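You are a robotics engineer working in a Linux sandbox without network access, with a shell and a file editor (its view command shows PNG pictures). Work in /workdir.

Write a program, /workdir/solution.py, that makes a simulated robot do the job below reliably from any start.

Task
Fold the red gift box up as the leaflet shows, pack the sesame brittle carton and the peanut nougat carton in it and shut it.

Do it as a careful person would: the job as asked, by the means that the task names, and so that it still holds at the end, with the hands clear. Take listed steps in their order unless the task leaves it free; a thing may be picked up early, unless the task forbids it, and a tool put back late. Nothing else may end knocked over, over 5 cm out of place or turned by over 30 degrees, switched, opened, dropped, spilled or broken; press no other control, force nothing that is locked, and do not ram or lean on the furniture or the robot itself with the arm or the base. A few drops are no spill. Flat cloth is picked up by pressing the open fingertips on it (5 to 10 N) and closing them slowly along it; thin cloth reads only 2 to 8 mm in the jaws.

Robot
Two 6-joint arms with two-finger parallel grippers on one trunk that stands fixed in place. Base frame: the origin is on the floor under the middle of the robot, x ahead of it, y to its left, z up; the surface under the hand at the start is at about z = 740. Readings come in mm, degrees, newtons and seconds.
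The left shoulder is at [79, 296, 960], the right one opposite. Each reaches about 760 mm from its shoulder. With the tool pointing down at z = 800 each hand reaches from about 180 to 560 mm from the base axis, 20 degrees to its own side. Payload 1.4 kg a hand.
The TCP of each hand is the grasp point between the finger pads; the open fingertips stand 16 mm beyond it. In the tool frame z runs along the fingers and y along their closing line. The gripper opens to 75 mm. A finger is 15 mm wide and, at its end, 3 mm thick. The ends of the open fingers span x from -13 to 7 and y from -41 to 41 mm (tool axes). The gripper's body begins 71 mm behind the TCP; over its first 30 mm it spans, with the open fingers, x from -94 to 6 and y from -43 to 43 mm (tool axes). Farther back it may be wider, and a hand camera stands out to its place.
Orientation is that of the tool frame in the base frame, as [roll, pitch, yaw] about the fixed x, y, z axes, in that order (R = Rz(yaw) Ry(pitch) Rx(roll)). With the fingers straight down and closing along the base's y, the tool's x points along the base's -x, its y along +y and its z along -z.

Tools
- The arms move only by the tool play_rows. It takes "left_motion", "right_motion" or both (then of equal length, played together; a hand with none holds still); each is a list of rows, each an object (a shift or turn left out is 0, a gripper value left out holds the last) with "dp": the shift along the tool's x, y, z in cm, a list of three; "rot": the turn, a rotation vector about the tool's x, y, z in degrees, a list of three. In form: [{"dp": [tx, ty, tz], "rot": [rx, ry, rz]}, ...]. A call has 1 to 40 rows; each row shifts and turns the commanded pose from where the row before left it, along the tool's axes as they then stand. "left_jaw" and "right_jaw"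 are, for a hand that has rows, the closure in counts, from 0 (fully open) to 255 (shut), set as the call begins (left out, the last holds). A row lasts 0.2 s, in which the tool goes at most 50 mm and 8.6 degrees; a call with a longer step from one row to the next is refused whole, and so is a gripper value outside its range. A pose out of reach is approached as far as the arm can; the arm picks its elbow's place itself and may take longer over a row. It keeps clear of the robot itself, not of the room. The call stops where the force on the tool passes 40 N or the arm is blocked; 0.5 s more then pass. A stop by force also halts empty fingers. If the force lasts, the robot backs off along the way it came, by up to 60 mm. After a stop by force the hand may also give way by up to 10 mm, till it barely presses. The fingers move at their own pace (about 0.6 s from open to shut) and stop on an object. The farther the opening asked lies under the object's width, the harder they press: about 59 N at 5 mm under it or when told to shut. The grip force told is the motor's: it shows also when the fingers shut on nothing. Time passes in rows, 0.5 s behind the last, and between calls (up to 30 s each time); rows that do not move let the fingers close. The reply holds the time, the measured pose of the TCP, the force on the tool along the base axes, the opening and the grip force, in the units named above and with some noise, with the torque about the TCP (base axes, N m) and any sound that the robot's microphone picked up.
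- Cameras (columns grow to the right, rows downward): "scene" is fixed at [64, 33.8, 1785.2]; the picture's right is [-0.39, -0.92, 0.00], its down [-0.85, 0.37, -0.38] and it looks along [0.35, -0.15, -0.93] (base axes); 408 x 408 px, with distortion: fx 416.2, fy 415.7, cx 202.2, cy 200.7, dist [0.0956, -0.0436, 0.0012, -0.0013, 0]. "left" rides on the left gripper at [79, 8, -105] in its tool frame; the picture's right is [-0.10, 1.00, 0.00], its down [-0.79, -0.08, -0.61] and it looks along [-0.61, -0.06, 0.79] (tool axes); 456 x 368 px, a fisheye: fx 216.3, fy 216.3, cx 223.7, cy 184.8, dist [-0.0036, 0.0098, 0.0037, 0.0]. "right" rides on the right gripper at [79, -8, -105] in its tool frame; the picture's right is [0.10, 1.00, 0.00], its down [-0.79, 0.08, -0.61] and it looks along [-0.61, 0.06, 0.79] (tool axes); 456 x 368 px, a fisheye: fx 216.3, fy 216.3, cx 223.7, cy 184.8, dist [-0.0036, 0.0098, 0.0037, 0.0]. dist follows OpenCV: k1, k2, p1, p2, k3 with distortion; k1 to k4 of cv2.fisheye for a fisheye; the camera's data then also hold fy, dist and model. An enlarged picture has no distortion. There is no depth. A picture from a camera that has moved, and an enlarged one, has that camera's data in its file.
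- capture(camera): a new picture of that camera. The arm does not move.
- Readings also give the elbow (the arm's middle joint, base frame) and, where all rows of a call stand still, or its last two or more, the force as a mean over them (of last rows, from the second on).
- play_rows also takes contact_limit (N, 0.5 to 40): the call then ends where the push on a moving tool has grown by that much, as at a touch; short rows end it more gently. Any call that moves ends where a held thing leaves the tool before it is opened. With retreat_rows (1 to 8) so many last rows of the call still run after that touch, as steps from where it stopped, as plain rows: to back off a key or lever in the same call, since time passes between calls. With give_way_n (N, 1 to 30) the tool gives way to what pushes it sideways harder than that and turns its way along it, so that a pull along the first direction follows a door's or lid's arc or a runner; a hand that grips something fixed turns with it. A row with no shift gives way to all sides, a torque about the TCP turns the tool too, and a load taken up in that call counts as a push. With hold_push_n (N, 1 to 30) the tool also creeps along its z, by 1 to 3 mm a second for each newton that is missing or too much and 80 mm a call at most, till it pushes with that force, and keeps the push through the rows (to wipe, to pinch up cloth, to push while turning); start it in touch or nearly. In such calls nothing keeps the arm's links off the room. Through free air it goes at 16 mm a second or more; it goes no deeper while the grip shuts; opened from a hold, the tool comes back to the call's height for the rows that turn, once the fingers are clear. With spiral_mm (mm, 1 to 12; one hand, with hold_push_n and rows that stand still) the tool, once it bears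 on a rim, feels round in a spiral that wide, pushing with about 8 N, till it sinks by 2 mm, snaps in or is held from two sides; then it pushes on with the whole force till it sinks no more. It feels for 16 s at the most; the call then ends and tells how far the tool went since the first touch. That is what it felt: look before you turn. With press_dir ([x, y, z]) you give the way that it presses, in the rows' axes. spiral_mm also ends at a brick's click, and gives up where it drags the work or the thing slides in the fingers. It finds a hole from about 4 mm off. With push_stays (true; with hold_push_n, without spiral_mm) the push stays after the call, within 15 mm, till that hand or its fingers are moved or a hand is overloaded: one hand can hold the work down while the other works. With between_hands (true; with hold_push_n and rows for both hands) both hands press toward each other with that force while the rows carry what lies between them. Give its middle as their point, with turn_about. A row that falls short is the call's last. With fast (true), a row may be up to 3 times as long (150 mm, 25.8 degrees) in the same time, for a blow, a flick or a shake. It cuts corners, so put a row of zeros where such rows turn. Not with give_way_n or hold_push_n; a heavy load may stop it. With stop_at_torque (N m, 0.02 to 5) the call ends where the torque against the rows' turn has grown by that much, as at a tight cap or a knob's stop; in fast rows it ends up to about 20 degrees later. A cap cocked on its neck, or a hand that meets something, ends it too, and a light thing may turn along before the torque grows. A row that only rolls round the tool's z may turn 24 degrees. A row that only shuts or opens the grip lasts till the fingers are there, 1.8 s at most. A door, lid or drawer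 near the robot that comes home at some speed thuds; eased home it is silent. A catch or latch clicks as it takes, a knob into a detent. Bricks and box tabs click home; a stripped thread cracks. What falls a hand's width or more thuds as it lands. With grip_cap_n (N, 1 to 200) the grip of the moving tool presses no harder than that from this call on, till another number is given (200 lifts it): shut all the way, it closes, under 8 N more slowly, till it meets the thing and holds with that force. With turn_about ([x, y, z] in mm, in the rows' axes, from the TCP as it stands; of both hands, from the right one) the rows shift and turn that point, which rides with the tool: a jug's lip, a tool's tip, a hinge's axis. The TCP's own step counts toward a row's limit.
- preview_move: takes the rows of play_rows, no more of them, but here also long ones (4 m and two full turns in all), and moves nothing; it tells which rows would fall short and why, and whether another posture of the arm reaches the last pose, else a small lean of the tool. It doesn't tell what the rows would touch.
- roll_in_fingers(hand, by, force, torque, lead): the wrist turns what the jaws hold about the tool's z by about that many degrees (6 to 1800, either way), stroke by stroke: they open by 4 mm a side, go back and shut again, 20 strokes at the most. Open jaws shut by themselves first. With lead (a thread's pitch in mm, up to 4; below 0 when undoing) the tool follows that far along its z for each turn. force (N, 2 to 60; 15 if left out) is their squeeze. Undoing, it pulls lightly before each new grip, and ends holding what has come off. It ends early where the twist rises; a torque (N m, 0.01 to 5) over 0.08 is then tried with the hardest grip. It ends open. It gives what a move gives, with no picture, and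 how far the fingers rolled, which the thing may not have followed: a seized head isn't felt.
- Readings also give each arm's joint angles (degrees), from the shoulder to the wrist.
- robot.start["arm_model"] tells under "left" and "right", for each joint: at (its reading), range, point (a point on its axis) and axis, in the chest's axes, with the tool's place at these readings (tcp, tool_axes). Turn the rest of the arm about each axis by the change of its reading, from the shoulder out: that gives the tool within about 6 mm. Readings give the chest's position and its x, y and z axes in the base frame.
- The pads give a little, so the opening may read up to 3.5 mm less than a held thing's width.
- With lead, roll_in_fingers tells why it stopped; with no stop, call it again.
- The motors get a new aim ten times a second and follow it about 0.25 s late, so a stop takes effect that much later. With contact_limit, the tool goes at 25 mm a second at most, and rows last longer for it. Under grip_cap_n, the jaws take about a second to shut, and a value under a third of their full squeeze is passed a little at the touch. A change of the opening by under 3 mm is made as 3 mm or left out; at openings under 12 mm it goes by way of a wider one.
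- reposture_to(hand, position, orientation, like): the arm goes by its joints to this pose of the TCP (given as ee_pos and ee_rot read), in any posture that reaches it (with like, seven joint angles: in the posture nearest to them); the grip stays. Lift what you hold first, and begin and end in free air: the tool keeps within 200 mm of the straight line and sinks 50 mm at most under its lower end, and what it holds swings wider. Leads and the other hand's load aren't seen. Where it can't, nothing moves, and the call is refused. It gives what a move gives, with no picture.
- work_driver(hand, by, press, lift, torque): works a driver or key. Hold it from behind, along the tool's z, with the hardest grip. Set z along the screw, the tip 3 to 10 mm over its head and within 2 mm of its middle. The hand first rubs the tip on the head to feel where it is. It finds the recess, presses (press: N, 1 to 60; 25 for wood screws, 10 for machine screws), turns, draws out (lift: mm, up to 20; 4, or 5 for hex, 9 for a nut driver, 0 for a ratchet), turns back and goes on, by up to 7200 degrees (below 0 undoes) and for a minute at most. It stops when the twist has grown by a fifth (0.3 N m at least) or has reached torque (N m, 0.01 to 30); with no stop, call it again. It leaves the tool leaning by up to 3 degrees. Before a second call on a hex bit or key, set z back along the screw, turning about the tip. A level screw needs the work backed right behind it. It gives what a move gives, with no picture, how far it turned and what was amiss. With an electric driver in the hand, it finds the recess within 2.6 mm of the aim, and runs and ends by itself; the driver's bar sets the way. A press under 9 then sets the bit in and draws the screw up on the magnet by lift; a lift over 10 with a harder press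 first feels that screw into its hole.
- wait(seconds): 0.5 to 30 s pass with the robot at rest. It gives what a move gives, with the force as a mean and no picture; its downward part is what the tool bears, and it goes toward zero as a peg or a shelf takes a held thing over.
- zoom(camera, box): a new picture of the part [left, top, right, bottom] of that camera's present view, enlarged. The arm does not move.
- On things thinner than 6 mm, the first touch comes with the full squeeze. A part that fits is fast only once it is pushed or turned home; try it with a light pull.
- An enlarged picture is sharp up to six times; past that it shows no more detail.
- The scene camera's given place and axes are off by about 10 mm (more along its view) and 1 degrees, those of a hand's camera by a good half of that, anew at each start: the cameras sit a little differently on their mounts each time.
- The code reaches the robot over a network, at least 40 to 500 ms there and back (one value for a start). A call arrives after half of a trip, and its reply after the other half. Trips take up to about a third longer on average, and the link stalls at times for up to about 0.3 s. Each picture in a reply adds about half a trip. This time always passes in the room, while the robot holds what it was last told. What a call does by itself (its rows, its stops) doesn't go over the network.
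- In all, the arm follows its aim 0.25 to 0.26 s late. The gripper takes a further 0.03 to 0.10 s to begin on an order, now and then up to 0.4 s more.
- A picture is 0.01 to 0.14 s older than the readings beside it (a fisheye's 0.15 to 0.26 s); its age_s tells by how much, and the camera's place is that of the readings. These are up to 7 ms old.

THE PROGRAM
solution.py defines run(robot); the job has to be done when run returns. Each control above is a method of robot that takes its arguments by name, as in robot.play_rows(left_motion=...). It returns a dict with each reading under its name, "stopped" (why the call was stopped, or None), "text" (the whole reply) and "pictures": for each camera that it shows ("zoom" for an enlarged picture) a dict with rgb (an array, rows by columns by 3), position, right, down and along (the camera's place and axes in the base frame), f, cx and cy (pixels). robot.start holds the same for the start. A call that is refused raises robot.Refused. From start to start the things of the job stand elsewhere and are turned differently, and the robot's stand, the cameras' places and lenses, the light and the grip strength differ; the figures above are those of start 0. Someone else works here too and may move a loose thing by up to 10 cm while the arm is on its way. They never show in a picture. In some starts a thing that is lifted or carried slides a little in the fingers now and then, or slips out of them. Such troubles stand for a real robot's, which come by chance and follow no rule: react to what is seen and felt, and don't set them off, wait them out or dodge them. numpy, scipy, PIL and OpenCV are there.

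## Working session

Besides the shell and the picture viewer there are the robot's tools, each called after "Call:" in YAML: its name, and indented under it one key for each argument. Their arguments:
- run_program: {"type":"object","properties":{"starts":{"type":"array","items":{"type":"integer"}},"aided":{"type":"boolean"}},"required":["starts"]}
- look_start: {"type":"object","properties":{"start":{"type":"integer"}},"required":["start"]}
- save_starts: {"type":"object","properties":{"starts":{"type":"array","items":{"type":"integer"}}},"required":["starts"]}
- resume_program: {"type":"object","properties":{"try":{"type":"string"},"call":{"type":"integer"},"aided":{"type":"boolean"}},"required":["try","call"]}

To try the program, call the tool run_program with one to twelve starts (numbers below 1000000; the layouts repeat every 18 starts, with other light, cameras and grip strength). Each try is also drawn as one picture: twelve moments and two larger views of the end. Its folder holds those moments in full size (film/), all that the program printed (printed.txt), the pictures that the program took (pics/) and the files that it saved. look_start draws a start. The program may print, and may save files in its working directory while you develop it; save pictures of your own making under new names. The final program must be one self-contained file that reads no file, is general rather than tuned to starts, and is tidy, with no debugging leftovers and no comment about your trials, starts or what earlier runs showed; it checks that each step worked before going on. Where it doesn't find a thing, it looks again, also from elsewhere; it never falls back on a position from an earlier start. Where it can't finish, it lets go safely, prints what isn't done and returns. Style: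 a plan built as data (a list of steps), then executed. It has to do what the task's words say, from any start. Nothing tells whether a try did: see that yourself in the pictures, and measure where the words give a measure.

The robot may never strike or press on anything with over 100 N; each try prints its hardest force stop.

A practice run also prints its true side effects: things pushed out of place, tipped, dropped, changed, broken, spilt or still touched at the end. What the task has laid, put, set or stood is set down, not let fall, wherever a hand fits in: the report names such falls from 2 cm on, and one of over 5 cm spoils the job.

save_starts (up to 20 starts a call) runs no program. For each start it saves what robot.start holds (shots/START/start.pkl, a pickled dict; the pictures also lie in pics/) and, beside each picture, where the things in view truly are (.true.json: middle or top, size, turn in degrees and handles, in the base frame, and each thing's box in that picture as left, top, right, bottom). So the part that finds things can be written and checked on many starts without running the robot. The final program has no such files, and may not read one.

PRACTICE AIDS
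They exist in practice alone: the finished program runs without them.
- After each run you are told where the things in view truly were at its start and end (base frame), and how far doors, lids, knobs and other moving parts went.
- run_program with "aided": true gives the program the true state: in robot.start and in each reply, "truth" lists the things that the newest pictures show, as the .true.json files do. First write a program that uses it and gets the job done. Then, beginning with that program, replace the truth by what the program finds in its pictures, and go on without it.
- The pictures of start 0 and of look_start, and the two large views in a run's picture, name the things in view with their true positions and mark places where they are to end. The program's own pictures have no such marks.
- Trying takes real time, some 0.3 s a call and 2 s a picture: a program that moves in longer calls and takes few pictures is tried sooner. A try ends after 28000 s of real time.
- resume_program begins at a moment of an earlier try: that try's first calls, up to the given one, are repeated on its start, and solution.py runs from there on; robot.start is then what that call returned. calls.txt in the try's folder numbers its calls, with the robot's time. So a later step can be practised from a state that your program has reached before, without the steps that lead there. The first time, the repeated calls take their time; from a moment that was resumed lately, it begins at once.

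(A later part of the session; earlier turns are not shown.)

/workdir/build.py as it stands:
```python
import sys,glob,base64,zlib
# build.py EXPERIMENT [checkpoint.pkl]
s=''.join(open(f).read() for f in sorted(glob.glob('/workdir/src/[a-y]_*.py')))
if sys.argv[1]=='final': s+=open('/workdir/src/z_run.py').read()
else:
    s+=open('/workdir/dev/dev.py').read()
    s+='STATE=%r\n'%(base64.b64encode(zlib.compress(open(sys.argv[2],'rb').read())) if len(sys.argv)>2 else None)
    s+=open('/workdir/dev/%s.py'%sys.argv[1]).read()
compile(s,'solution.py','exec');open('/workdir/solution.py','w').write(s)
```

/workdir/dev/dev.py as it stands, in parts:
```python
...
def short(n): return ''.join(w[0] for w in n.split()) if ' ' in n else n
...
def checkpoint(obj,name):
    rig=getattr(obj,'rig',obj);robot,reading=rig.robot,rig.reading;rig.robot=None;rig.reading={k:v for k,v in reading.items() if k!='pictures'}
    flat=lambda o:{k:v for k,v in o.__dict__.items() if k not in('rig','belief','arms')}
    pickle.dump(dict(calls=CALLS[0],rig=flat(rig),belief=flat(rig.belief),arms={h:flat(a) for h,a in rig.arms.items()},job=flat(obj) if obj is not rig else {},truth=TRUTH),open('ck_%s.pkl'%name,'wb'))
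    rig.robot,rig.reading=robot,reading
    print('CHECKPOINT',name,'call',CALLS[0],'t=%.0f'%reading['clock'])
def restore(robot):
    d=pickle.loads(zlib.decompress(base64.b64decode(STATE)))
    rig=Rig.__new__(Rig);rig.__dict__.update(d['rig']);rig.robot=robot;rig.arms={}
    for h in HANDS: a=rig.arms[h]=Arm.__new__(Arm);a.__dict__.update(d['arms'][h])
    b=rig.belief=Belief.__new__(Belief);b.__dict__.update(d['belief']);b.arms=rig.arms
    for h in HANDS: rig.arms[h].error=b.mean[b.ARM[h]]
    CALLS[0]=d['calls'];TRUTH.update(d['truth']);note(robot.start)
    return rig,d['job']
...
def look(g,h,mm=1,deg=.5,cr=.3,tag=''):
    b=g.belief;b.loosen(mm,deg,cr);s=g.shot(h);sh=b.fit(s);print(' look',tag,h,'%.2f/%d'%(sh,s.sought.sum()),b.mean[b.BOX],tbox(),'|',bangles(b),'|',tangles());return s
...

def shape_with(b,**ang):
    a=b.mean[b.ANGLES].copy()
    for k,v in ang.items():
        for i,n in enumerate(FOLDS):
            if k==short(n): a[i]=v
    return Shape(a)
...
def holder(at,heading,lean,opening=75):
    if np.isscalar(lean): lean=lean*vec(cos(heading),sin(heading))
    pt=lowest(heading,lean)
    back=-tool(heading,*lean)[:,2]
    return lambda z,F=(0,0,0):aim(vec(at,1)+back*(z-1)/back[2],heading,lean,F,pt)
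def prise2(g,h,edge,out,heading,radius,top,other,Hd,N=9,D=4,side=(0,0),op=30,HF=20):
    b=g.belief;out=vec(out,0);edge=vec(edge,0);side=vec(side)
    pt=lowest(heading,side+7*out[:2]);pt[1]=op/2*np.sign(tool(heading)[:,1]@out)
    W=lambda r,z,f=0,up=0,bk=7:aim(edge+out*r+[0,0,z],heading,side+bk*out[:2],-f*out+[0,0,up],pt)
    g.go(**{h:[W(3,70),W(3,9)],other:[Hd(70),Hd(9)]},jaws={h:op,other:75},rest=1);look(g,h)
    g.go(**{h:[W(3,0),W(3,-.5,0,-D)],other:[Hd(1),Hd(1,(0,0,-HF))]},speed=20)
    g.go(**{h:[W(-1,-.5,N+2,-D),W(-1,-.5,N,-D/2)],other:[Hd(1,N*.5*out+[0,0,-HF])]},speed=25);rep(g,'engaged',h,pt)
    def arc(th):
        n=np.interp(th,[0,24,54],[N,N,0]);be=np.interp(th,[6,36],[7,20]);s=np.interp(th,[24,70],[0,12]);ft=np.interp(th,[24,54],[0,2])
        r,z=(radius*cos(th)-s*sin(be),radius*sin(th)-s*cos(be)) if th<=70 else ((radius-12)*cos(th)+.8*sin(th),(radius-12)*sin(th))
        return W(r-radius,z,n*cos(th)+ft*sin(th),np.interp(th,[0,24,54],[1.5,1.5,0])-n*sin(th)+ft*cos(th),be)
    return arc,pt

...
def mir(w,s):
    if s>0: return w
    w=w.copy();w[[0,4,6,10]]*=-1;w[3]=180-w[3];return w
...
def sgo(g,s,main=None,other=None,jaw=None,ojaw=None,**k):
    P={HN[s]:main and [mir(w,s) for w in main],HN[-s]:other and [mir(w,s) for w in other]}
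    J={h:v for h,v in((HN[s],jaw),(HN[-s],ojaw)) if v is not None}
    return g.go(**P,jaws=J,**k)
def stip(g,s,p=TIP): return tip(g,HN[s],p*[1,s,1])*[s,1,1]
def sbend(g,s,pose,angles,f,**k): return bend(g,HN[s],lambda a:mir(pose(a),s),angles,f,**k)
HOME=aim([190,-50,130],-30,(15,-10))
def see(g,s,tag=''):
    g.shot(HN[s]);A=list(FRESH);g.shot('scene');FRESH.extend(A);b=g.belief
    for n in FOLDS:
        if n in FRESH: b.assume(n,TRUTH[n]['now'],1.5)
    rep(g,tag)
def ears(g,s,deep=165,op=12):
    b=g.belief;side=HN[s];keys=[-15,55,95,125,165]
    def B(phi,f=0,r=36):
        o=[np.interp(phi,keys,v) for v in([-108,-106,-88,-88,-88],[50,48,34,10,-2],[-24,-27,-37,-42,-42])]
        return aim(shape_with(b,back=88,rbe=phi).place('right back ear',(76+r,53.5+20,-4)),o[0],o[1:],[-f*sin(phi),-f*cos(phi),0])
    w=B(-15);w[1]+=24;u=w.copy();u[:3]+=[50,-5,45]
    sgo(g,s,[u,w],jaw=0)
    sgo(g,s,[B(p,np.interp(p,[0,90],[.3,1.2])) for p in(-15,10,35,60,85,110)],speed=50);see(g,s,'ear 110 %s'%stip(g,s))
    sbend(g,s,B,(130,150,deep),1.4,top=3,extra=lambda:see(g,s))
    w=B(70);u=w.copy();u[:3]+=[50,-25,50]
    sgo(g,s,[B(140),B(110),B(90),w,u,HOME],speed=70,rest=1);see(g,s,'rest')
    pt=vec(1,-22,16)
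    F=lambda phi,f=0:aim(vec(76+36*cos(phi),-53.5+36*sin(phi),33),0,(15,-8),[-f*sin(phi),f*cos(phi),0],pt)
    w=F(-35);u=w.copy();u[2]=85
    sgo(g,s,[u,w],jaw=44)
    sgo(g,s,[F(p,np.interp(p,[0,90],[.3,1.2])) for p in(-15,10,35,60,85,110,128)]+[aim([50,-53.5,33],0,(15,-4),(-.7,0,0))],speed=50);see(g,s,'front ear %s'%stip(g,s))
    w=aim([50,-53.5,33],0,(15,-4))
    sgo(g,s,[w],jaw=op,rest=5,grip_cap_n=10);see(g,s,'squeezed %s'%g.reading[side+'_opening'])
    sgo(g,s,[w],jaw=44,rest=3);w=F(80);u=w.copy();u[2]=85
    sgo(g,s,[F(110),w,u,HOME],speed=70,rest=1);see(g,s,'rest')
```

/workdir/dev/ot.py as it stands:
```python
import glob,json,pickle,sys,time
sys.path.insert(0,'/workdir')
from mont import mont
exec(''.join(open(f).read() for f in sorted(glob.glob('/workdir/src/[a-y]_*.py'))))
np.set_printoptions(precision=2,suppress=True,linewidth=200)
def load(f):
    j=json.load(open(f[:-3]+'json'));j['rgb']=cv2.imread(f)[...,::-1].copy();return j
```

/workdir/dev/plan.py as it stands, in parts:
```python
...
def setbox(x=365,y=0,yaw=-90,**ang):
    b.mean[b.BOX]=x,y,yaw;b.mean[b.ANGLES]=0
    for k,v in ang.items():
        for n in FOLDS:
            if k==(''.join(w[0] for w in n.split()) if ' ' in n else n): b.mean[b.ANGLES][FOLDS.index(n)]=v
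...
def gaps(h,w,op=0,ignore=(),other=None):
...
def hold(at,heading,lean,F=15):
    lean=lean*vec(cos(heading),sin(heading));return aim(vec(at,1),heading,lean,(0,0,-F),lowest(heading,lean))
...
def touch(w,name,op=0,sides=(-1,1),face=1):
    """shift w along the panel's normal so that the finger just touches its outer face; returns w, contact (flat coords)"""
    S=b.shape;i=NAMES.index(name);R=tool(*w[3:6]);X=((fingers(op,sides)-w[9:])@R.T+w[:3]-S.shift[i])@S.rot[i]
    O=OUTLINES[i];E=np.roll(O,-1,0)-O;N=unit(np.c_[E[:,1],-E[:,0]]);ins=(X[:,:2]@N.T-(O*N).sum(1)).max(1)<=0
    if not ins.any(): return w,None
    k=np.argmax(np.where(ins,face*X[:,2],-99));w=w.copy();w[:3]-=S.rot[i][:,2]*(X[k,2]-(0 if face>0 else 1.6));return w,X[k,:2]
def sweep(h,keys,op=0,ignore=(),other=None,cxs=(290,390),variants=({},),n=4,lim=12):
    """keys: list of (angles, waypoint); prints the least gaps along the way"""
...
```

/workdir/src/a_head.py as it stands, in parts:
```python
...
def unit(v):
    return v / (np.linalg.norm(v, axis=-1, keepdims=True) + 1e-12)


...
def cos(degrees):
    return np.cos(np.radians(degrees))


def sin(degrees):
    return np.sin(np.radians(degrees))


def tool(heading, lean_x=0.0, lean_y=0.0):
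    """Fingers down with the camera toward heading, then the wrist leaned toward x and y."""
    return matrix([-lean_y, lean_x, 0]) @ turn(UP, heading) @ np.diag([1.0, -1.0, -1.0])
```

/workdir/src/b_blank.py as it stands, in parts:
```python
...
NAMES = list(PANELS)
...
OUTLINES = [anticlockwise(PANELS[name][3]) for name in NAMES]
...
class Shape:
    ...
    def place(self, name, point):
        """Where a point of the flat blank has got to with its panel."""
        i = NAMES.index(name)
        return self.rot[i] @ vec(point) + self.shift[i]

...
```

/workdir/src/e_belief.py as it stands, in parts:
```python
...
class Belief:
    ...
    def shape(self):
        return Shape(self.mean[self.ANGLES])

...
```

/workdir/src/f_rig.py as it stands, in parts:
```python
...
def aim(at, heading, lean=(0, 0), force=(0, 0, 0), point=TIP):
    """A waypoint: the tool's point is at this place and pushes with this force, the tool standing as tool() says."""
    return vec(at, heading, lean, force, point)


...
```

```bash
cd /workdir && for f in h1 h2 h3 h4 h5; do echo "#### $f"; cat dev/$f.py; done; echo; cat dev/plan.py; cat dev/clear.py | head -80; cat mont.py
```

```text
#### h1
def run(robot):
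    g,_=restore(robot);b=g.belief
    Hd=holder((5,60),0,28)
    g.go(left=[aim([-30,-100,50],180,(-18,-7))],right=[Hd(60),Hd(9)],jaws={'left':30,'right':75},rest=1);look(g,'left')
    g.go(right=[Hd(1),Hd(1,(0,0,-20)),Hd(1,(0,-3,-20))],speed=20)
    prise5(g,'left','front',(-30,-111.8),(0,-1),180,58.3,(-18,0))
    g.go(right=[Hd(1),Hd(80)]);truthset(g);look(g,'left')
    g.go(right=[aim([180,120,80],-90,(10,-15))])
    Hd=holder((-45,165),-145,25)
    g.go(right=[aim([108,166,40],-90,(7,-15))],left=[Hd(60),Hd(9)],jaws={'left':75,'right':30},rest=1);look(g,'right')
    g.go(left=[Hd(1),Hd(1,(0,0,-20)),Hd(1,(3,0,-20))],speed=20)
    prise5(g,'right','right wing',(119.7,166),(1,0),-90,49.7,(0,-15),top=22)
    g.go(left=[Hd(1),Hd(80)]);truthset(g);look(g,'right');checkpoint(g,'wing')
    Hd=holder((-25,-8),180,25,60);w0=b.angle('right wing')
    C=vec(6,5.3,2)
    def E(th,lid,rw,ln,f=.8,off=0,C=C):
        S=shape_with(b,rw=rw,back=th,lid=lid);return aim(S.place('right wing',(119.7,170,-off)),-90,ln,S.rot[3][:,2]*f,C)
    L=(45,-15);C0=vec(6,3.5,11)
    g.go(left=[Hd(80),Hd(9)],right=[aim([140,172,40],-90,L),aim([135,175,6],-90,L)],jaws={'right':0,'left':60})
    g.go(left=[Hd(1),Hd(1,(0,0,-15))],right=[aim([128,175,3],-90,L,(0,0,-1)),aim([113,175,3],-90,L,(-2,0,-1))],speed=20);rep(g,'under','right',C0)
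    g.go(right=[E(0,0,w,L,0,0,C0) for w in(20,32,44,52)],speed=40);g.shot('scene');rep(g,'pump','right',C0)
    g.go(right=[E(0,0,35,L,0,0,C0),aim([128,175,12],-90,L),aim([125,175,5],-90,L),E(0,0,22,L,0)],speed=40,rest=1);g.shot('scene');rep(g,'under','right',C)
    for a in((6,2,28,(45,-15)),(20,7,30,(46,-12)),(35,10,32,(48,-8)),(50,12,33,(48,-4)),(64,14,33,(48,0)),(76,17,33,(48,0))):
        g.go(right=[E(*a)],speed=50);g.shot('scene');rep(g,'back %d %s'%(a[0],E(*a)[:3]),'right',C)
    g.call('wait',seconds=20)
    g.go(right=[E(60,10,28,(48,0),0),E(40,6,22,(48,-4),0,6)],speed=60,rest=1);truthset(g);rep(g,'rest')
    H2=holder((-172,-5),180,30)
    g.go(left=[Hd(1),Hd(90),H2(90),H2(9)],jaws={'left':75});g.go(left=[H2(1),H2(1,(0,0,-15))],speed=20);look(g,'right');checkpoint(g,'back1')
#### h2
def run(robot):
    g,_=restore(robot);b=g.belief
    Hd=holder((-45,165),-145,25);w0=b.angle('right wing');iw=NAMES.index('right wing')
    def G(th,la,w,ga,p=(98,166,.8),f=0,pt=(0,0,8),wt=None):
        S=shape_with(b,rw=w,back=th,lid=la);St=shape_with(b,rw=wt or w,back=th,lid=la)
        R=St.rot[iw]@turn(UP,ga)@np.array([[0,0,-1],[-1,0,0],[0,1,0.]])
        return aim_axes(S.place('right wing',p),R,S.rot[2][:,2]*f,vec(pt))
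    op=24;lo=vec(1,-op/2,15.5);L=(43,-16)
    A=lambda x,z,F=(0,0,0):aim([x,166,z],-96,L,F,lo)
    g.go(left=[Hd(60),Hd(9)],right=[A(130,40),A(126,9)],jaws={'right':op})
    g.go(left=[Hd(1),Hd(1,(0,0,-12))],right=[A(125,2.5,(0,0,-1)),A(112,2.5,(-3,0,-1))],speed=20);rep(g,'under','right',lo)
    E=lambda w,d:G(0,0,w,-15,(119.7,166,0),0,lo-[0,0,d],45)
    g.go(right=[E(w,d) for w,d in((20,7),(30,9),(40,12),(46,16))],speed=40);g.shot('scene');rep(g,'pump','right',lo)
    g.go(right=[G(0,0,46,-15,(98,166,0),0,(0,-op/2,8))],speed=40);g.shot('scene');rep(g,'deep','right',lo)
    g.go(right=[G(0,0,45,-15)],jaws={'right':0},grip_cap_n=5,speed=20,rest=5);g.shot('scene');g.shot('right');rep(g,'shut %s'%g.reading['right_opening'],'right',vec(0,0,8))
    H2=holder((-172,-5),180,30)
    g.go(left=[Hd(1),Hd(70),H2(70),H2(9)]);g.go(left=[H2(1),H2(1,(0,0,-15))],speed=20);checkpoint(g,'pinched')
    for a in((15,5,45,-12),(30,9,45,0),(45,11,45,15),(60,13,45,32),(75,15,42,48)):
        g.go(right=[G(*a,f=1)],speed=40);g.shot('scene');rep(g,'%s %s'%(a,G(*a)[:3]),'right',vec(0,0,8))
    g.go(right=[G(*a,f=1)],jaws={'right':0},grip_cap_n=200,rest=4);g.shot('right');checkpoint(g,'firm')
    for a in((90,0,42,48),(105,-12,42,48),(120,-25,42,48),(135,-37,42,48),(146,-45,42,48)):
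        g.go(right=[G(*a,f=3)],speed=40);g.shot('scene');rep(g,'%s %s'%(a,G(*a)[:3]),'right',vec(0,0,8))
    g.call('wait',seconds=25)
    g.go(right=[G(*a) for a in((125,-35,35,48),(105,-26,30,48),(88,-20,25,48))],speed=40);g.shot('scene');rep(g,'back')
    g.go(right=[G(88,-20,25,48)],jaws={'right':30},rest=3);g.go(right=[G(88,-20,25,48,pt=(0,0,60))],rest=1);truthset(g);rep(g,'rest');look(g,'right');checkpoint(g,'back')
#### h3
def run(robot):
    g,_=restore(robot);b=g.belief
    pose=lambda th:G(b,th,np.interp(th,[70,146],[87,103])-th,42,48)
    def ex(): g.shot('scene');g.shot('right');rep(g,'')
    bend(g,'right',pose,(85,97,109,121,132,143),3.5,extra=ex)
    g.call('wait',seconds=25)
    g.go(right=[G(b,*a) for a in((125,-33,35,48),(105,-24,30,48),(92,-18,25,48))],speed=40);ex()
    g.go(right=[G(b,92,-18,25,48)],jaws={'right':30},rest=3);g.go(right=[G(b,92,-18,25,48,pt=(0,0,60)),aim([170,-20,150],-40,(20,-10))],rest=1);g.shot('right');truthset(g);rep(g,'rest');checkpoint(g,'back')
#### h4
def run(robot):
    g,_=restore(robot);b=g.belief;b.assume('back',88,3);b.assume('lid',-20,3)
    F=lambda th,f=0:aim(shape_with(b,front=th).place('front',(30,-99.5,-2)),0,(10,-25),[0,f*sin(th),f*cos(th)])
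    g.go(right=[aim([60,-130,100],0,(10,-25)),aim([30,-125,10],0,(10,-25))],jaws={'right':0})
    g.go(right=[aim([30,-108,12],0,(10,-25))]+[F(t,np.interp(t,[30,100],[1,3])) for t in(35,50,65,80,95,110)],speed=50)
    bend(g,'right',F,(125,138,148),3.2,extra=lambda:see(g,1))
    g.call('wait',seconds=25)
    g.go(right=[F(t) for t in(120,100,75)]+[aim([40,-80,110],0,(10,-25)),HOME],speed=80,rest=1);see(g,1,'rest');checkpoint(g,'walls')
    ears(g,1);checkpoint(g,'ears1')
#### h5
def run(robot):
    g,_=restore(robot);b=g.belief;b.assume('back',86.6,1);b.assume('lid',-25,1);look(g,'right')
    ears(g,1);look(g,'right');checkpoint(g,'ears1')

exec(open('/workdir/dev/ot.py').read());exec(open('/workdir/dev/clear.py').read())
np.set_printoptions(precision=0,suppress=True,linewidth=200)
class Fake: start=pickle.load(open('/workdir/shots/14/start.pkl','rb'))
g=Rig(Fake);b=g.belief
for h in HANDS: g.arms[h].error[:]=0
def setbox(x=365,y=0,yaw=-90,**ang):
    b.mean[b.BOX]=x,y,yaw;b.mean[b.ANGLES]=0
    for k,v in ang.items():
        for n in FOLDS:
            if k==(''.join(w[0] for w in n.split()) if ' ' in n else n): b.mean[b.ANGLES][FOLDS.index(n)]=v
def chk(tag='',left=None,right=None,lo=0,ro=0,lim=10):
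    C={};D={};s=tag
    for h,w,o in(('left',left,lo),('right',right,ro)):
        if w is None: continue
        q=g.posture(h,g.on_box(w))
        if q is None: s+=' | %s UNREACH'%h[0];continue
        C[h]=cloud(g.arms[h],q,o,h)
        W=g.on_box(w);p,rot,P,Z=g.arms[h].chain(q);q2=q+np.cross(Z,p+rot@W[9:]-P)@W[6:9]/STIFFNESS;D[h]=cloud(g.arms[h],q2,o,h)
        if W[6:9].any(): s+=' | cmd room %.0f dev %.0f'%(g.arms[h].room(q2),np.linalg.norm(g.arms[h].chain(q2)[0]-p))
        s+=' | %s room %.0f(J%d) '%(h[0],g.arms[h].room(q),1+np.argmin(np.minimum(q-g.arms[h].limits[:,0],g.arms[h].limits[:,1]-q)))+' '.join('%s/%s=%.0f'%(k[0],k[1].replace(' ','_'),v) for k,v in box_gaps(C[h],b,lim=lim).items())
    if len(C)==2: s+=' | gap %.0f %s-%s'%hand_gap(C['left'],C['right'])
    if len(C)==2: s+=' cmd %.0f %s-%s'%min(hand_gap(D['left'],D['right']),hand_gap(C['left'],D['right']),hand_gap(D['left'],C['right']))
    print(s)
def gaps(h,w,op=0,ignore=(),other=None):
    q=g.posture(h,g.on_box(w))
    if q is None: return {('unreach',''):-50}
    C=cloud(g.arms[h],q,op,h);G=box_gaps(C,b,lim=40)
    G={k:v for k,v in G.items() if not(k[0]=='tip' and k[1] in ignore) and k not in ignore}
    for k in G:
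        if k[0]=='tip': G[k]+=6
        if k[0]=='finger': G[k]+=3
    G['room','']=(g.arms[h].room(q)-8)*1.5
    if other is not None: d=hand_gap(C,other);G['other',d[1]+'-'+d[2]]=d[0]-8
    return G
def best(h,states,op=0,ignore=(),other=None,start=None,n=120,cxs=(290,395),seed=0):
    """states: list of (angles, function(heading,lean)->waypoint)"""
    rng=np.random.default_rng(seed)
    def score(o,stop=-1e9):
        worst=(1e9,)
        for cx in cxs:
            for i,(ang,f) in enumerate(states):
                setbox(cx,**ang);oc=None
                if other: oh='left' if h=='right' else 'right';oc=cloud(g.arms[oh],g.posture(oh,g.on_box(other[0])),other[1],oh)
                G=gaps(h,f(o[0],o[1:]),op,ignore,oc);k=min(G,key=G.get);worst=min(worst,(G[k],i,k,cx))
                if worst[0]<stop: return worst
        return worst
    out=[]
    for o in start:
        o=vec(o);s=score(o)
        for k in range(n):
            t=np.round(o+rng.normal(size=3)*[20,10,10]*(1-.8*k/n));u=score(t,s[0])
            if u[0]>s[0]: o,s=t,u
        print('  ',h,o,'%.1f'%s[0],s[1:])
def hold(at,heading,lean,F=15):
    lean=lean*vec(cos(heading),sin(heading));return aim(vec(at,1),heading,lean,(0,0,-F),lowest(heading,lean))
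_FP2=np.vstack([_seg(a,c,2) for a,c in zip(_PROF[:-1],_PROF[1:])]);_FT2=np.interp(-_FP2[:,1],[-16,0,15,35,55,70],[3,5.5,8,15,23,24])
def fingers(op,sides=(-1,1)): return np.vstack([np.c_[_FP2[:,0],s*(op/2+t),_FP2[:,1]] for s in sides for t in(0*_FT2,_FT2)])
def touch(w,name,op=0,sides=(-1,1),face=1):
    """shift w along the panel's normal so that the finger just touches its outer face; returns w, contact (flat coords)"""
    S=b.shape;i=NAMES.index(name);R=tool(*w[3:6]);X=((fingers(op,sides)-w[9:])@R.T+w[:3]-S.shift[i])@S.rot[i]
    O=OUTLINES[i];E=np.roll(O,-1,0)-O;N=unit(np.c_[E[:,1],-E[:,0]]);ins=(X[:,:2]@N.T-(O*N).sum(1)).max(1)<=0
    if not ins.any(): return w,None
    k=np.argmax(np.where(ins,face*X[:,2],-99));w=w.copy();w[:3]-=S.rot[i][:,2]*(X[k,2]-(0 if face>0 else 1.6));return w,X[k,:2]
def sweep(h,keys,op=0,ignore=(),other=None,cxs=(290,390),variants=({},),n=4,lim=12):
    """keys: list of (angles, waypoint); prints the least gaps along the way"""
    worst={}
    for cx in cxs:
      for v in variants:
        for j in range(len(keys)-1):
            for t in np.linspace(0,1,n+1):
                (a,w),(c,u)=keys[j],keys[j+1];ang={k:a.get(k,0)*(1-t)+c.get(k,0)*t for k in {**a,**c}};ang.update(v);setbox(cx,**ang);oc=None
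                if other: oh='left' if h=='right' else 'right';oc=cloud(g.arms[oh],g.posture(oh,g.on_box(other[0])),other[1],oh)
                for k,d in gaps(h,w*(1-t)+u*t,op,ignore,oc).items():
                    if d<worst.get(k,(lim,))[0]: worst[k]=(d,j+t,cx)
    print('  ',h,' '.join('%s/%s=%.0f@%.1f,%d'%(k[0],k[1].replace(' ','_'),*v) for k,v in sorted(worst.items(),key=lambda x:x[1])) or 'clear')
from scipy.spatial import cKDTree
def _seg(a,b,gap=7):
    a,b=vec(a),vec(b);return np.linspace(a,b,max(2,int(np.linalg.norm(b-a)/gap)+1))
_PROF=[(6.5,-62),(6.5,16),(-4,16),(-14,2),(-30,-18),(-48,-34),(-65,-43),(-90,-50),(-94,-62)]
_FP=np.vstack([_seg(a,b,5) for a,b in zip(_PROF[:-1],_PROF[1:])]+[_seg((-20,-10),(-20,-60)),_seg((-50,-40),(-50,-60))])
_FT=np.interp(-_FP[:,1],[-16,0,15,35,55,70],[3,5.5,8,15,23,24])
_PLATE=np.vstack([_seg((x,-43,z),(x,43,z),10) for x in(-94,-60,-25,7) for z in(-62,-95)]+[_seg((-94,y,z),(7,y,z),10) for y in(-43,43) for z in(-62,-95)])
def cloud(arm,q,opening,hand):
    p,R,P,Z=arm.true_chain(q);parts={}
    f=np.vstack([np.c_[_FP[:,0],s*(opening/2+t),_FP[:,1]] for s in(-1,1) for t in(0*_FT,_FT)])
    parts['tip']=(f[f[:,2]>-10]@R.T+p,0);parts['finger']=(f[f[:,2]<=-10]@R.T+p,0);parts['plate']=(_PLATE@R.T+p,0)
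    parts['body']=(_seg((-44,0,-110),(-44,0,-190),12)@R.T+p,29);parts['stalk']=(_seg((-10,0,-123),(70,0,-121),8)@R.T+p,5)
    parts['cam']=(vec(85,8 if hand=='left' else -8,-121)[None]@R.T+p,20)
    c=p+R@vec(-44,0,-166);d=unit(P[4]-c);up=unit(P[3]-c+d*25)
    parts['j5']=(np.array([c+d*50+up*5,c+d*64+up*5]),38);parts['j4']=(P[3][None],42);parts['fore']=(_seg(P[3]+unit(P[2]-P[3])*40,P[2],20),42)
    return parts
def hand_gap(A,B):
    best=(1e9,)
    for n,(P,r) in A.items():
        for m,(Q,s) in B.items():
            d=np.sqrt(((P[:,None]-Q[None])**2).sum(-1).min())-r-s
            if d<best[0]: best=(d,n,m)
    return best
def box_gaps(parts,b,shape=None,lim=12):
    shape=shape or b.shape;out={}
    for n,(P,r) in parts.items():
        X=b.to_box(P)
        if n!='tip' and X[:,2].min()-r<lim: out[n,'table']=X[:,2].min()-r
        for name,O,R,t in zip(NAMES,OUTLINES,shape.rot,shape.shift):
            if abs(R[2,2]-1)<1e-3 and abs(t[2])<1: continue
            x=(X-t)@R;E=np.roll(O,-1,0)-O;N=unit(np.c_[E[:,1],-E[:,0]])
            side=np.maximum(0,(x[:,:2]@N.T-(O*N).sum(1)).max(1));d=np.hypot(side,x[:,2]-.8).min()-r-.8
            if d<lim: out[n,name]=d
    return out
import cv2,numpy as np,sys
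def mont(fs,out,cols=3,scale=1.0,label=True):
    ims=[cv2.imread(f) if isinstance(f,str) else f for f in fs]
    ims=[cv2.resize(i,None,fx=scale,fy=scale,interpolation=cv2.INTER_AREA if scale<1 else cv2.INTER_CUBIC) for i in ims]
    h=max(i.shape[0] for i in ims);w=max(i.shape[1] for i in ims)
    rows=(len(ims)+cols-1)//cols
    M=np.zeros((rows*h,cols*w,3),'u1')
    for k,i in enumerate(ims):
        i=i.copy()
        if label and isinstance(fs[k],str): cv2.putText(i,fs[k].split('/')[-1][:-4],(3,14),0,0.45,(0,255,255),1)
        M[k//cols*h:k//cols*h+i.shape[0],k%cols*w:k%cols*w+i.shape[1]]=i
    cv2.imwrite(out,M)
if __name__=='__main__':
    mont(sys.argv[3:],'pics/m0.png',int(sys.argv[1]),float(sys.argv[2]))
```

```bash
cd /workdir && cat runs/040_start14/printed.txt | cut -c1-260; ls runs/040_start14 runs/040_start14/film runs/040_start14/pics | head -90
```

```text
 look  right 0.99/196 [396.9  -0.7 -87.7] ([398.0, 0.0, 741.0], -88.0, 0) | front=86.9(1.3) back=86.4(0.6) lid=-25.0(0.8) lbe=-13.0(1.5) rbe=-13.6(0.9) rw=23.6(0.6) | front=86.8 lfe=-0.8 lbe=-13.0 rfe=-0.8 rw=23.7
ear 110 [65.5 19.7 23.4] t=230  front=86.8 back=87.8 lfe=-0.8 lbe=-13.0 rfe=-0.8 rbe=109.9 rw=23.7 ([398.0, 0.0, 741.0], -88.0, 0)
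    130 f=1.4 lag=-7.9 [ 7.8 -2.7 -2.8] [ 2.5 -2.3  1.6]
 t=232  front=86.8 back=76.1 lfe=-0.8 lbe=-13.0 rfe=-0.8 rbe=134.4 rw=23.7 ([398.0, 0.0, 741.0], -88.0, 0)
    150 f=0.4 lag=0.5 [0.6 1.2 3.8] [ 3.6 -3.2  0.8]
 t=234  front=86.8 back=75.6 lfe=-0.8 lbe=-13.0 rfe=-0.8 rbe=144.3 rw=23.7 ([398.0, 0.0, 741.0], -88.0, 0)
    165 f=0.5 lag=-0.1 [1.2 0.5 3.5] [ 3.1 -2.9  0.3]
 t=235  front=86.8 back=73.8 lid=-26.0 lfe=-0.8 lbe=-13.0 rfe=-0.8 rbe=159.2 ([398.0, 0.0, 741.0], -88.0, 0)
rest t=243  front=86.7 lfe=-0.8 lbe=-13.0 rbe=84.5 ([398.0, 0.0, 741.0], -88.0, 0)
front ear [ 53.7 -61.8  28.6] t=250  front=121.6 back=77.7 lfe=-1.3 lbe=-12.9 rt=1.3 ri=1.3 rfe=0.9 rbe=84.4 ([398.0, 0.0, 741.0], -88.0, 0)
squeezed 16.7 t=252  front=98.6 back=77.7 lfe=-1.3 lbe=-12.9 rt=1.3 ri=1.3 rfe=0.9 rbe=84.4 ([398.0, 0.0, 741.0], -88.0, 0)
rest t=259  front=86.8 li=0.8 lfe=-1.3 lbe=-12.9 rt=1.1 ri=1.1 rfe=1.7 rw=23.5 ([398.0, 0.0, 741.0], -87.0, 0)
 look  right 0.99/197 [398.   -1.2 -87.4] ([398.0, 0.0, 741.0], -87.0, 0) | front=86.7(1.5) back=77.8(0.9) lid=-26.3(1.1) lbe=-13.0(1.1) rbe=84.4(1.5) rw=23.5(1.5) | front=86.8 li=0.8 lfe=-1.3 lbe=-12.9 rt=1.1 ri=1.1 rfe=1.7 rw=23.5
CHECKPOINT ears1 call 152 t=259
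runs/040_start14:
calls.txt
ck_ears1.pkl
film
film.png
pics
printed.txt
solution.py

runs/040_start14/film:
00_179s.png
01_189s.png
02_217s.png
03_222s.png
04_231s.png
05_233s.png
06_236s.png
07_243s.png
08_250s.png
09_253s.png
10_259s.png
11_260s.png

runs/040_start14/pics:
154_scene.json
154_scene.png
155_right.json
155_right.png
158_right.json
158_right.png
159_scene.json
159_scene.png
161_right.json
161_right.png
162_scene.json
162_scene.png
164_right.json
164_right.png
165_scene.json
165_scene.png
167_right.json
167_right.png
168_scene.json
168_scene.png
170_right.json
170_right.png
171_scene.json
171_scene.png
174_right.json
174_right.png
175_scene.json
175_scene.png
177_right.json
177_right.png
178_scene.json
178_scene.png
181_right.json
181_right.png
182_scene.json
182_scene.png
183_right.json
183_right.png
```

```bash
cd /workdir && python3 mont.py 3 1 runs/040_start14/pics/{171_scene,170_right,174_right,177_right,181_right,182_scene}.png
```

```text
(no output)
```

View /workdir/pics/m0.png

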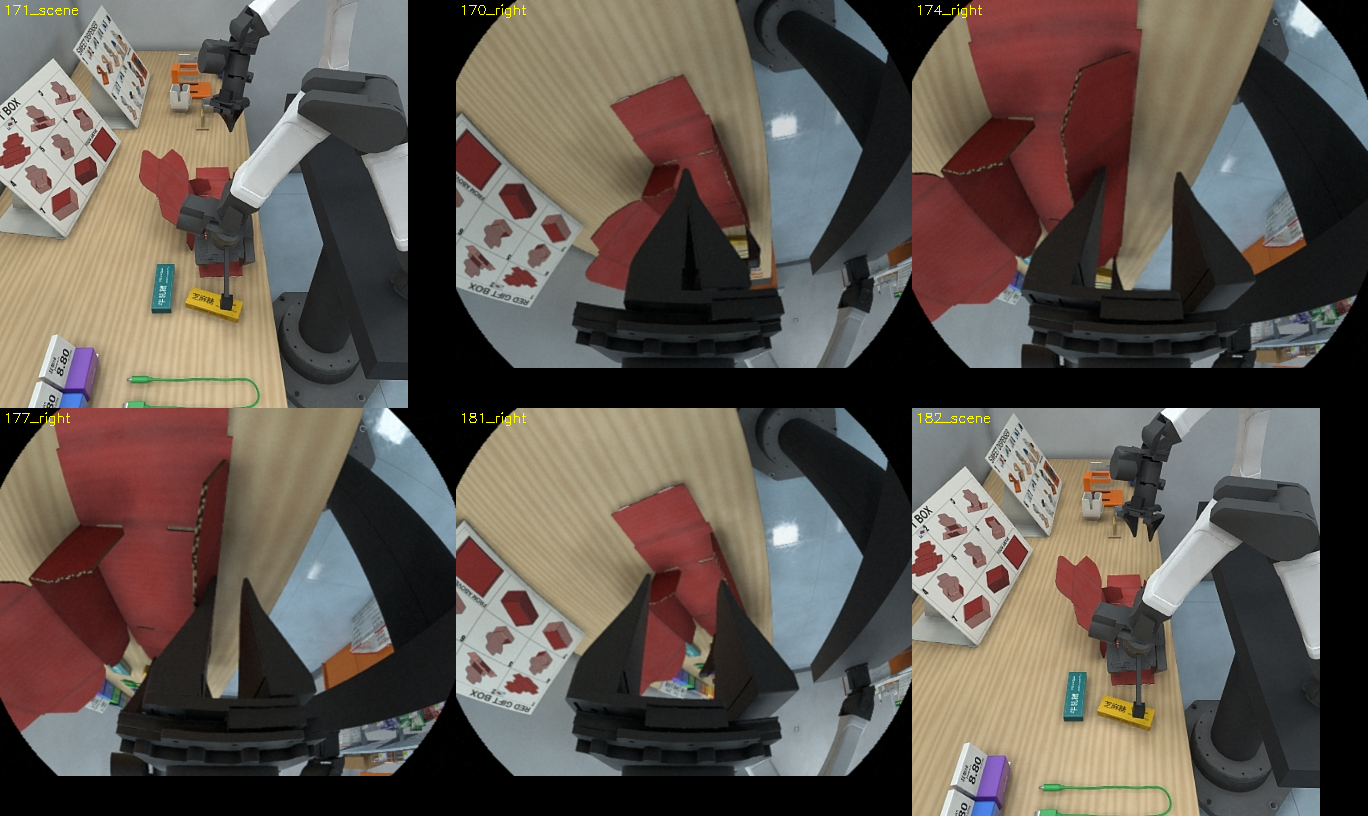

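View /workdir/runs/040_start14/film.png

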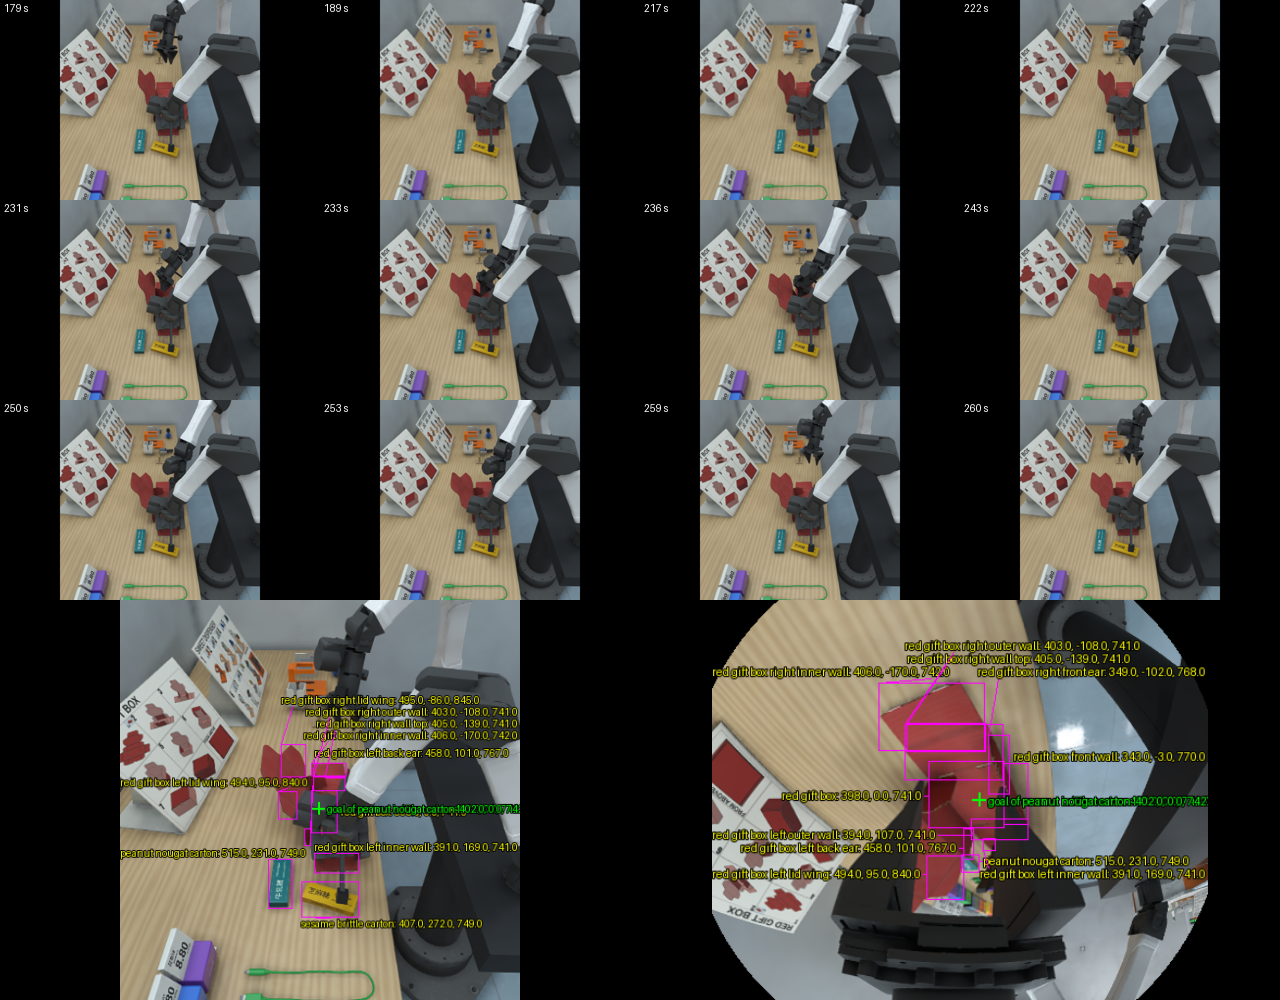

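```bash
cd /workdir && cat dev/ot.py && cat > /tmp/p1.py <<'E'
exec(open('/workdir/dev/plan.py').read())
import itertools
H=hold((-178,-5),180,32)
base=dict(back=80,lid=-25,rw=24,rbe=85,lbe=-13)
def ev(phi,o,r,z,fr,cx):
    setbox(cx,front=fr,rfe=phi,**base)
    w=aim(b.shape.place('right front ear',(76+r,-53.5-z,-4)),o[0],o[1:])
    w,c=touch(w,'right front ear')
    if c is None: return -99,None
    G=gaps('right',w,0,ignore=('right front ear',('finger','right front ear')))
    k=min(G,key=G.get)
    return min(G[k]*2+12,(c[0]-76)-.5*(-c[1]-53.5)+6),(c[0]-76,-c[1]-53.5,k,round(G[k]))
for phi,fr in((0,87),(45,90),(90,87),(125,80),(150,75)):
    out=[]
    for o in itertools.product((-150,-120,-90,-60,-30,0),(-15,0,15,30,45),(-40,-25,-10,5)):
        if np.hypot(*o[1:])>56: continue
        s=min((ev(phi,o,38,20,fr,cx) for cx in(290,390)),key=lambda x:x[0]);out.append((s[0],o,s[1]))
    out.sort(key=lambda x:-x[0]);print(phi)
    for x in out[:9]: print('   %.0f'%x[0],x[1],np.round(x[2][:2]),x[2][2:])
E
time python3 /tmp/p1.py
```

```text
import glob,json,pickle,sys,time
sys.path.insert(0,'/workdir')
from mont import mont
exec(''.join(open(f).read() for f in sorted(glob.glob('/workdir/src/[a-y]_*.py'))))
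np.set_printoptions(precision=2,suppress=True,linewidth=200)
def load(f):
    j=json.load(open(f[:-3]+'json'));j['rgb']=cv2.imread(f)[...,::-1].copy();return j
0
   43 (-150, 30, 5) [49. 22.] (('room', ''), 23)
   42 (-150, 15, 5) [49. 26.] (('room', ''), 31)
   40 (-120, 30, 5) [48. 29.] (('room', ''), 27)
   40 (0, 15, -25) [43. 20.] (('room', ''), 14)
   39 (0, 0, -40) [44. 22.] (('finger', 'front'), 20)
   38 (-150, 0, 5) [48. 32.] (('room', ''), 21)
   37 (-60, 45, 5) [49. 35.] (('room', ''), 22)
   36 (-120, 15, 5) [49. 37.] (('room', ''), 34)
   36 (-90, 45, 5) [48. 37.] (('room', ''), 23)
45
   42 (-120, 30, 5) [47. 23.] (('finger', 'table'), 35)
   41 (-120, 15, 5) [48. 25.] (('j5', 'right wing'), 21)
   40 (-90, 45, 5) [48. 28.] (('plate', 'right wing'), 16)
   39 (-120, 15, -10) [48. 30.] (('plate', 'right wing'), 26)
   38 (-120, 45, -10) [42. 21.] (('room', ''), 17)
   38 (-120, 30, -10) [42. 21.] (('room', ''), 21)
   37 (-120, 0, -10) [48. 35.] (('plate', 'right wing'), 18)
   37 (-30, 45, 5) [48. 34.] (('plate', 'right wing'), 14)
   36 (-120, 0, -25) [42. 22.] (('finger', 'front'), 17)
90
   36 (0, 45, 5) [41. 23.] (('finger', 'right back ear'), 23)
   35 (-60, 0, -10) [48. 39.] (('finger', 'right back ear'), 13)
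   35 (-60, 45, -10) [41. 24.] (('plate', 'right wing'), 13)
   34 (-60, 30, -25) [40. 23.] (('room', ''), 16)
   33 (-60, 15, -10) [47. 40.] (('plate', 'right wing'), 13)
   33 (-150, 15, 5) [38. 22.] (('j5', 'right wing'), 20)
   33 (-150, 15, -10) [38. 22.] (('room', ''), 24)
   33 (-150, 15, -25) [38. 22.] (('room', ''), 13)
   33 (-150, 30, 5) [38. 23.] (('tip', 'right back ear'), 24)
125
   41 (-30, -15, -10) [48. 27.] (('finger', 'front'), 27)
   40 (-30, 0, 5) [48. 28.] (('plate', 'lid'), 17)
   38 (-30, 0, -10) [48. 32.] (('finger', 'front'), 27)
   38 (0, -15, 5) [49. 33.] (('finger', 'right back ear'), 24)
   38 (-30, 15, 5) [48. 33.] (('plate', 'lid'), 25)
   36 (-30, 30, 5) [41. 23.] (('finger', 'right back ear'), 26)
   36 (-30, 30, -10) [41. 23.] (('finger', 'front'), 21)
   36 (0, -15, -10) [49. 39.] (('plate', 'front'), 12)
   35 (-30, 45, 5) [41. 24.] (('finger', 'right back ear'), 19)
150
   41 (0, -15, 5) [48. 27.] (('plate', 'front'), 23)
   39 (-30, 0, 5) [43. 20.] (('tip', 'front'), 22)
   39 (0, 0, 5) [48. 31.] (('tip', 'front'), 28)
   38 (0, 0, -10) [48. 33.] (('finger', 'front'), 23)
   37 (0, -15, -10) [49. 27.] (('finger', 'front'), 13)
   37 (-30, -15, 5) [48. 22.] (('room', ''), 12)
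   37 (-120, 0, -10) [41. 20.] (('finger', 'front'), 20)
   37 (0, 0, -25) [48. 34.] (('finger', 'front'), 15)
   35 (0, 30, 5) [41. 23.] (('tip', 'front'), 25)
real	0m7.668s
user	0m7.686s
sys	0m0.072s
```

```bash
cd /workdir && cat >> dev/dev.py <<'E'

_PROF=[(6.5,-62),(6.5,16),(-4,16),(-14,2),(-30,-18),(-48,-34),(-65,-43),(-90,-50)]
_FP2=np.vstack([np.linspace(a,c,int(np.hypot(*np.subtract(a,c))/2)+2) for a,c in zip(_PROF[:-1],_PROF[1:])]);_FT2=np.interp(-_FP2[:,1],[-16,0,15,35,55,70],[3,5.5,8,15,23,24])
def fingers(op,sides=(-1,1)): return np.vstack([np.c_[_FP2[:,0],s*(op/2+t),_FP2[:,1]] for s in sides for t in(0*_FT2,_FT2)])
def touching(S,w,name,op=0,sides=(-1,1),face=1):
    i=NAMES.index(name);R=tool(*w[3:6]);X=((fingers(op,sides)-w[9:])@R.T+w[:3]-S.shift[i])@S.rot[i]
    O=OUTLINES[i];E=np.roll(O,-1,0)-O;N=unit(np.c_[E[:,1],-E[:,0]]);ins=(X[:,:2]@N.T-(O*N).sum(1)).max(1)<=0
    if not ins.any(): return w
    k=np.argmax(np.where(ins,face*X[:,2],-99));w=w.copy();w[:3]-=S.rot[i][:,2]*(X[k,2]-(0 if face>0 else 1.6));return w
def keyed(keys,a):
    keys=np.array(keys,float);return np.array([np.interp(a,keys[:,0],c) for c in keys.T[1:]])
FE=[(-10,-120,30,0,88),(45,-105,35,0,90),(90,-60,38,-5,87),(125,-30,25,0,82),(160,-20,5,0,78)]
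def front_ear(g,s,deep=162):
    b=g.belief
    def F(phi,f=0):
        o=keyed(FE,phi);S=shape_with(b,front=o[3],rfe=phi)
        return touching(S,aim(S.place('right front ear',(76+39,-53.5-20,-4)),o[0],o[1:3],[-f*sin(phi),f*cos(phi),0]),'right front ear')
    w=F(-5);w[1]-=18;u=w.copy();u[:3]+=[30,0,55]
    sgo(g,s,[u,w],jaw=0)
    sgo(g,s,[F(p,np.interp(p,[0,90],[.3,1.2])) for p in(-5,15,35,55,75,95,115)],speed=50);see(g,s,'ear 115 %s'%stip(g,s))
    sbend(g,s,F,(132,148,deep),1.2,top=3,extra=lambda:see(g,s))
    w=F(75);u=w.copy();u[:3]+=[35,0,55]
    sgo(g,s,[F(140),F(115),F(95),w,u,HOME],speed=70,rest=1);see(g,s,'rest')
BE=[(-15,-108,50,-24,88),(55,-106,48,-27,88),(95,-88,34,-37,86),(125,-88,10,-42,80),(165,-88,-2,-42,77)]
def back_ear(g,s,deep=165):
    b=g.belief
    def B(phi,f=0):
        o=keyed(BE,phi);S=shape_with(b,back=o[3],rbe=phi)
        return touching(S,aim(S.place('right back ear',(76+38,53.5+20,-4)),o[0],o[1:3],[-f*sin(phi),-f*cos(phi),0]),'right back ear')
    w=B(-15);w[1]+=22;u=w.copy();u[:3]+=[50,-5,45]
    sgo(g,s,[u,w],jaw=0)
    sgo(g,s,[B(p,np.interp(p,[0,90],[.3,1.2])) for p in(-15,10,35,60,85,110)],speed=50);see(g,s,'ear 110 %s'%stip(g,s))
    sbend(g,s,B,(130,150,deep),1.2,top=3,extra=lambda:see(g,s))
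    w=B(70);u=w.copy();u[:3]+=[50,-25,50]
    sgo(g,s,[B(140),B(110),B(90),w,u,HOME],speed=70,rest=1);see(g,s,'rest')
PANEL=holder((-178,-5),180,32)
def swap(g,s):
    """hand -s lets go of its panel; hand s presses its own"""
    sgo(g,s,None,[PANEL(1),PANEL(70),mir(HOME,-1)],speed=100,rest=1)
    sgo(g,-s,None,[PANEL(70),PANEL(9)],ojaw=75);sgo(g,-s,None,[PANEL(1),PANEL(1,(0,0,-15))],speed=20)
E
cat > dev/i1.py <<'E'
def run(robot):
    g,_=restore(robot);b=g.belief
    front_ear(g,1);look(g,'right');checkpoint(g,'ears2')
    swap(g,1);look(g,'left');back_ear(g,-1);front_ear(g,-1);look(g,'left');checkpoint(g,'ears4')
E
cat > /tmp/p2.py <<'E'
exec(open('/workdir/dev/plan.py').read())
s=open('/workdir/dev/dev.py').read();exec(s[s.index('def shape_with'):s.index('def prise2')].replace('def tip','def tip_'));exec('def short(n): return "".join(w[0] for w in n.split()) if " " in n else n');exec(s[s.index('def mir'):s.index('HN=')]);exec(s[s.index('def touching'):s.index('def front_ear')])
base=dict(back=80,lid=-25,rw=24,rbe=85,lbe=-13)
def F(phi,f=0):
    o=keyed(FE,phi);S=shape_with(b,front=o[3],rfe=phi)
    return dict(base,front=o[3],rfe=phi),touching(S,aim(S.place('right front ear',(76+39,-53.5-20,-4)),o[0],o[1:3],[-f*sin(phi),f*cos(phi),0]),'right front ear')
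setbox()
K=[F(p) for p in(-5,15,35,55,75,95,115,132,148,162)]
for a,w in K: print(w[:6])
sweep('right',K,0,('right front ear',('finger','right front ear')),other=(hold((-178,-5),180,32),75),n=2)
a,w=F(75);u=w.copy();u[:3]+=[35,0,55];a['rfe']=85
sweep('right',[(a,w),(a,u),(a,aim([190,-50,130],-30,(15,-10)))])
E
python3 /tmp/p2.py; python3 build.py i1 runs/040_start14/ck_ears1.pkl
```

```text
[ 113.  -76.   20. -119.   30.    0.]
[ 117.  -56.   21. -113.   32.    0.]
[ 112.  -38.   21. -108.   34.    0.]
[103. -25.  21. -95.  36.  -1.]
[ 91. -18.  22. -75.  37.  -3.]
[ 77. -16.  23. -56.  36.  -4.]
[ 64. -19.  25. -39.  29.  -1.]
[ 53. -25.  25. -28.  21.   0.]
[ 45. -33.  25. -23.  12.   0.]
[ 40. -42.  24. -20.   5.   0.]
   right plate/right_wing=2@4.5,390 finger/right_wing=6@4.5,390 finger/right_back_ear=11@5.0,390
   right plate/right_wing=6@0.0,390 finger/right_wing=9@0.0,390
```

```bash
cd /workdir && sed -i 's/^FE=.*/FE=[(-10,-120,30,0,88),(45,-105,33,-8,90),(90,-55,33,-16,87),(125,-28,20,-8,82),(160,-20,5,-2,78)]/' dev/dev.py && python3 /tmp/p2.py | tail -2; python3 build.py i1 runs/040_start14/ck_ears1.pkl
```

```text
   right clear
   right clear
```

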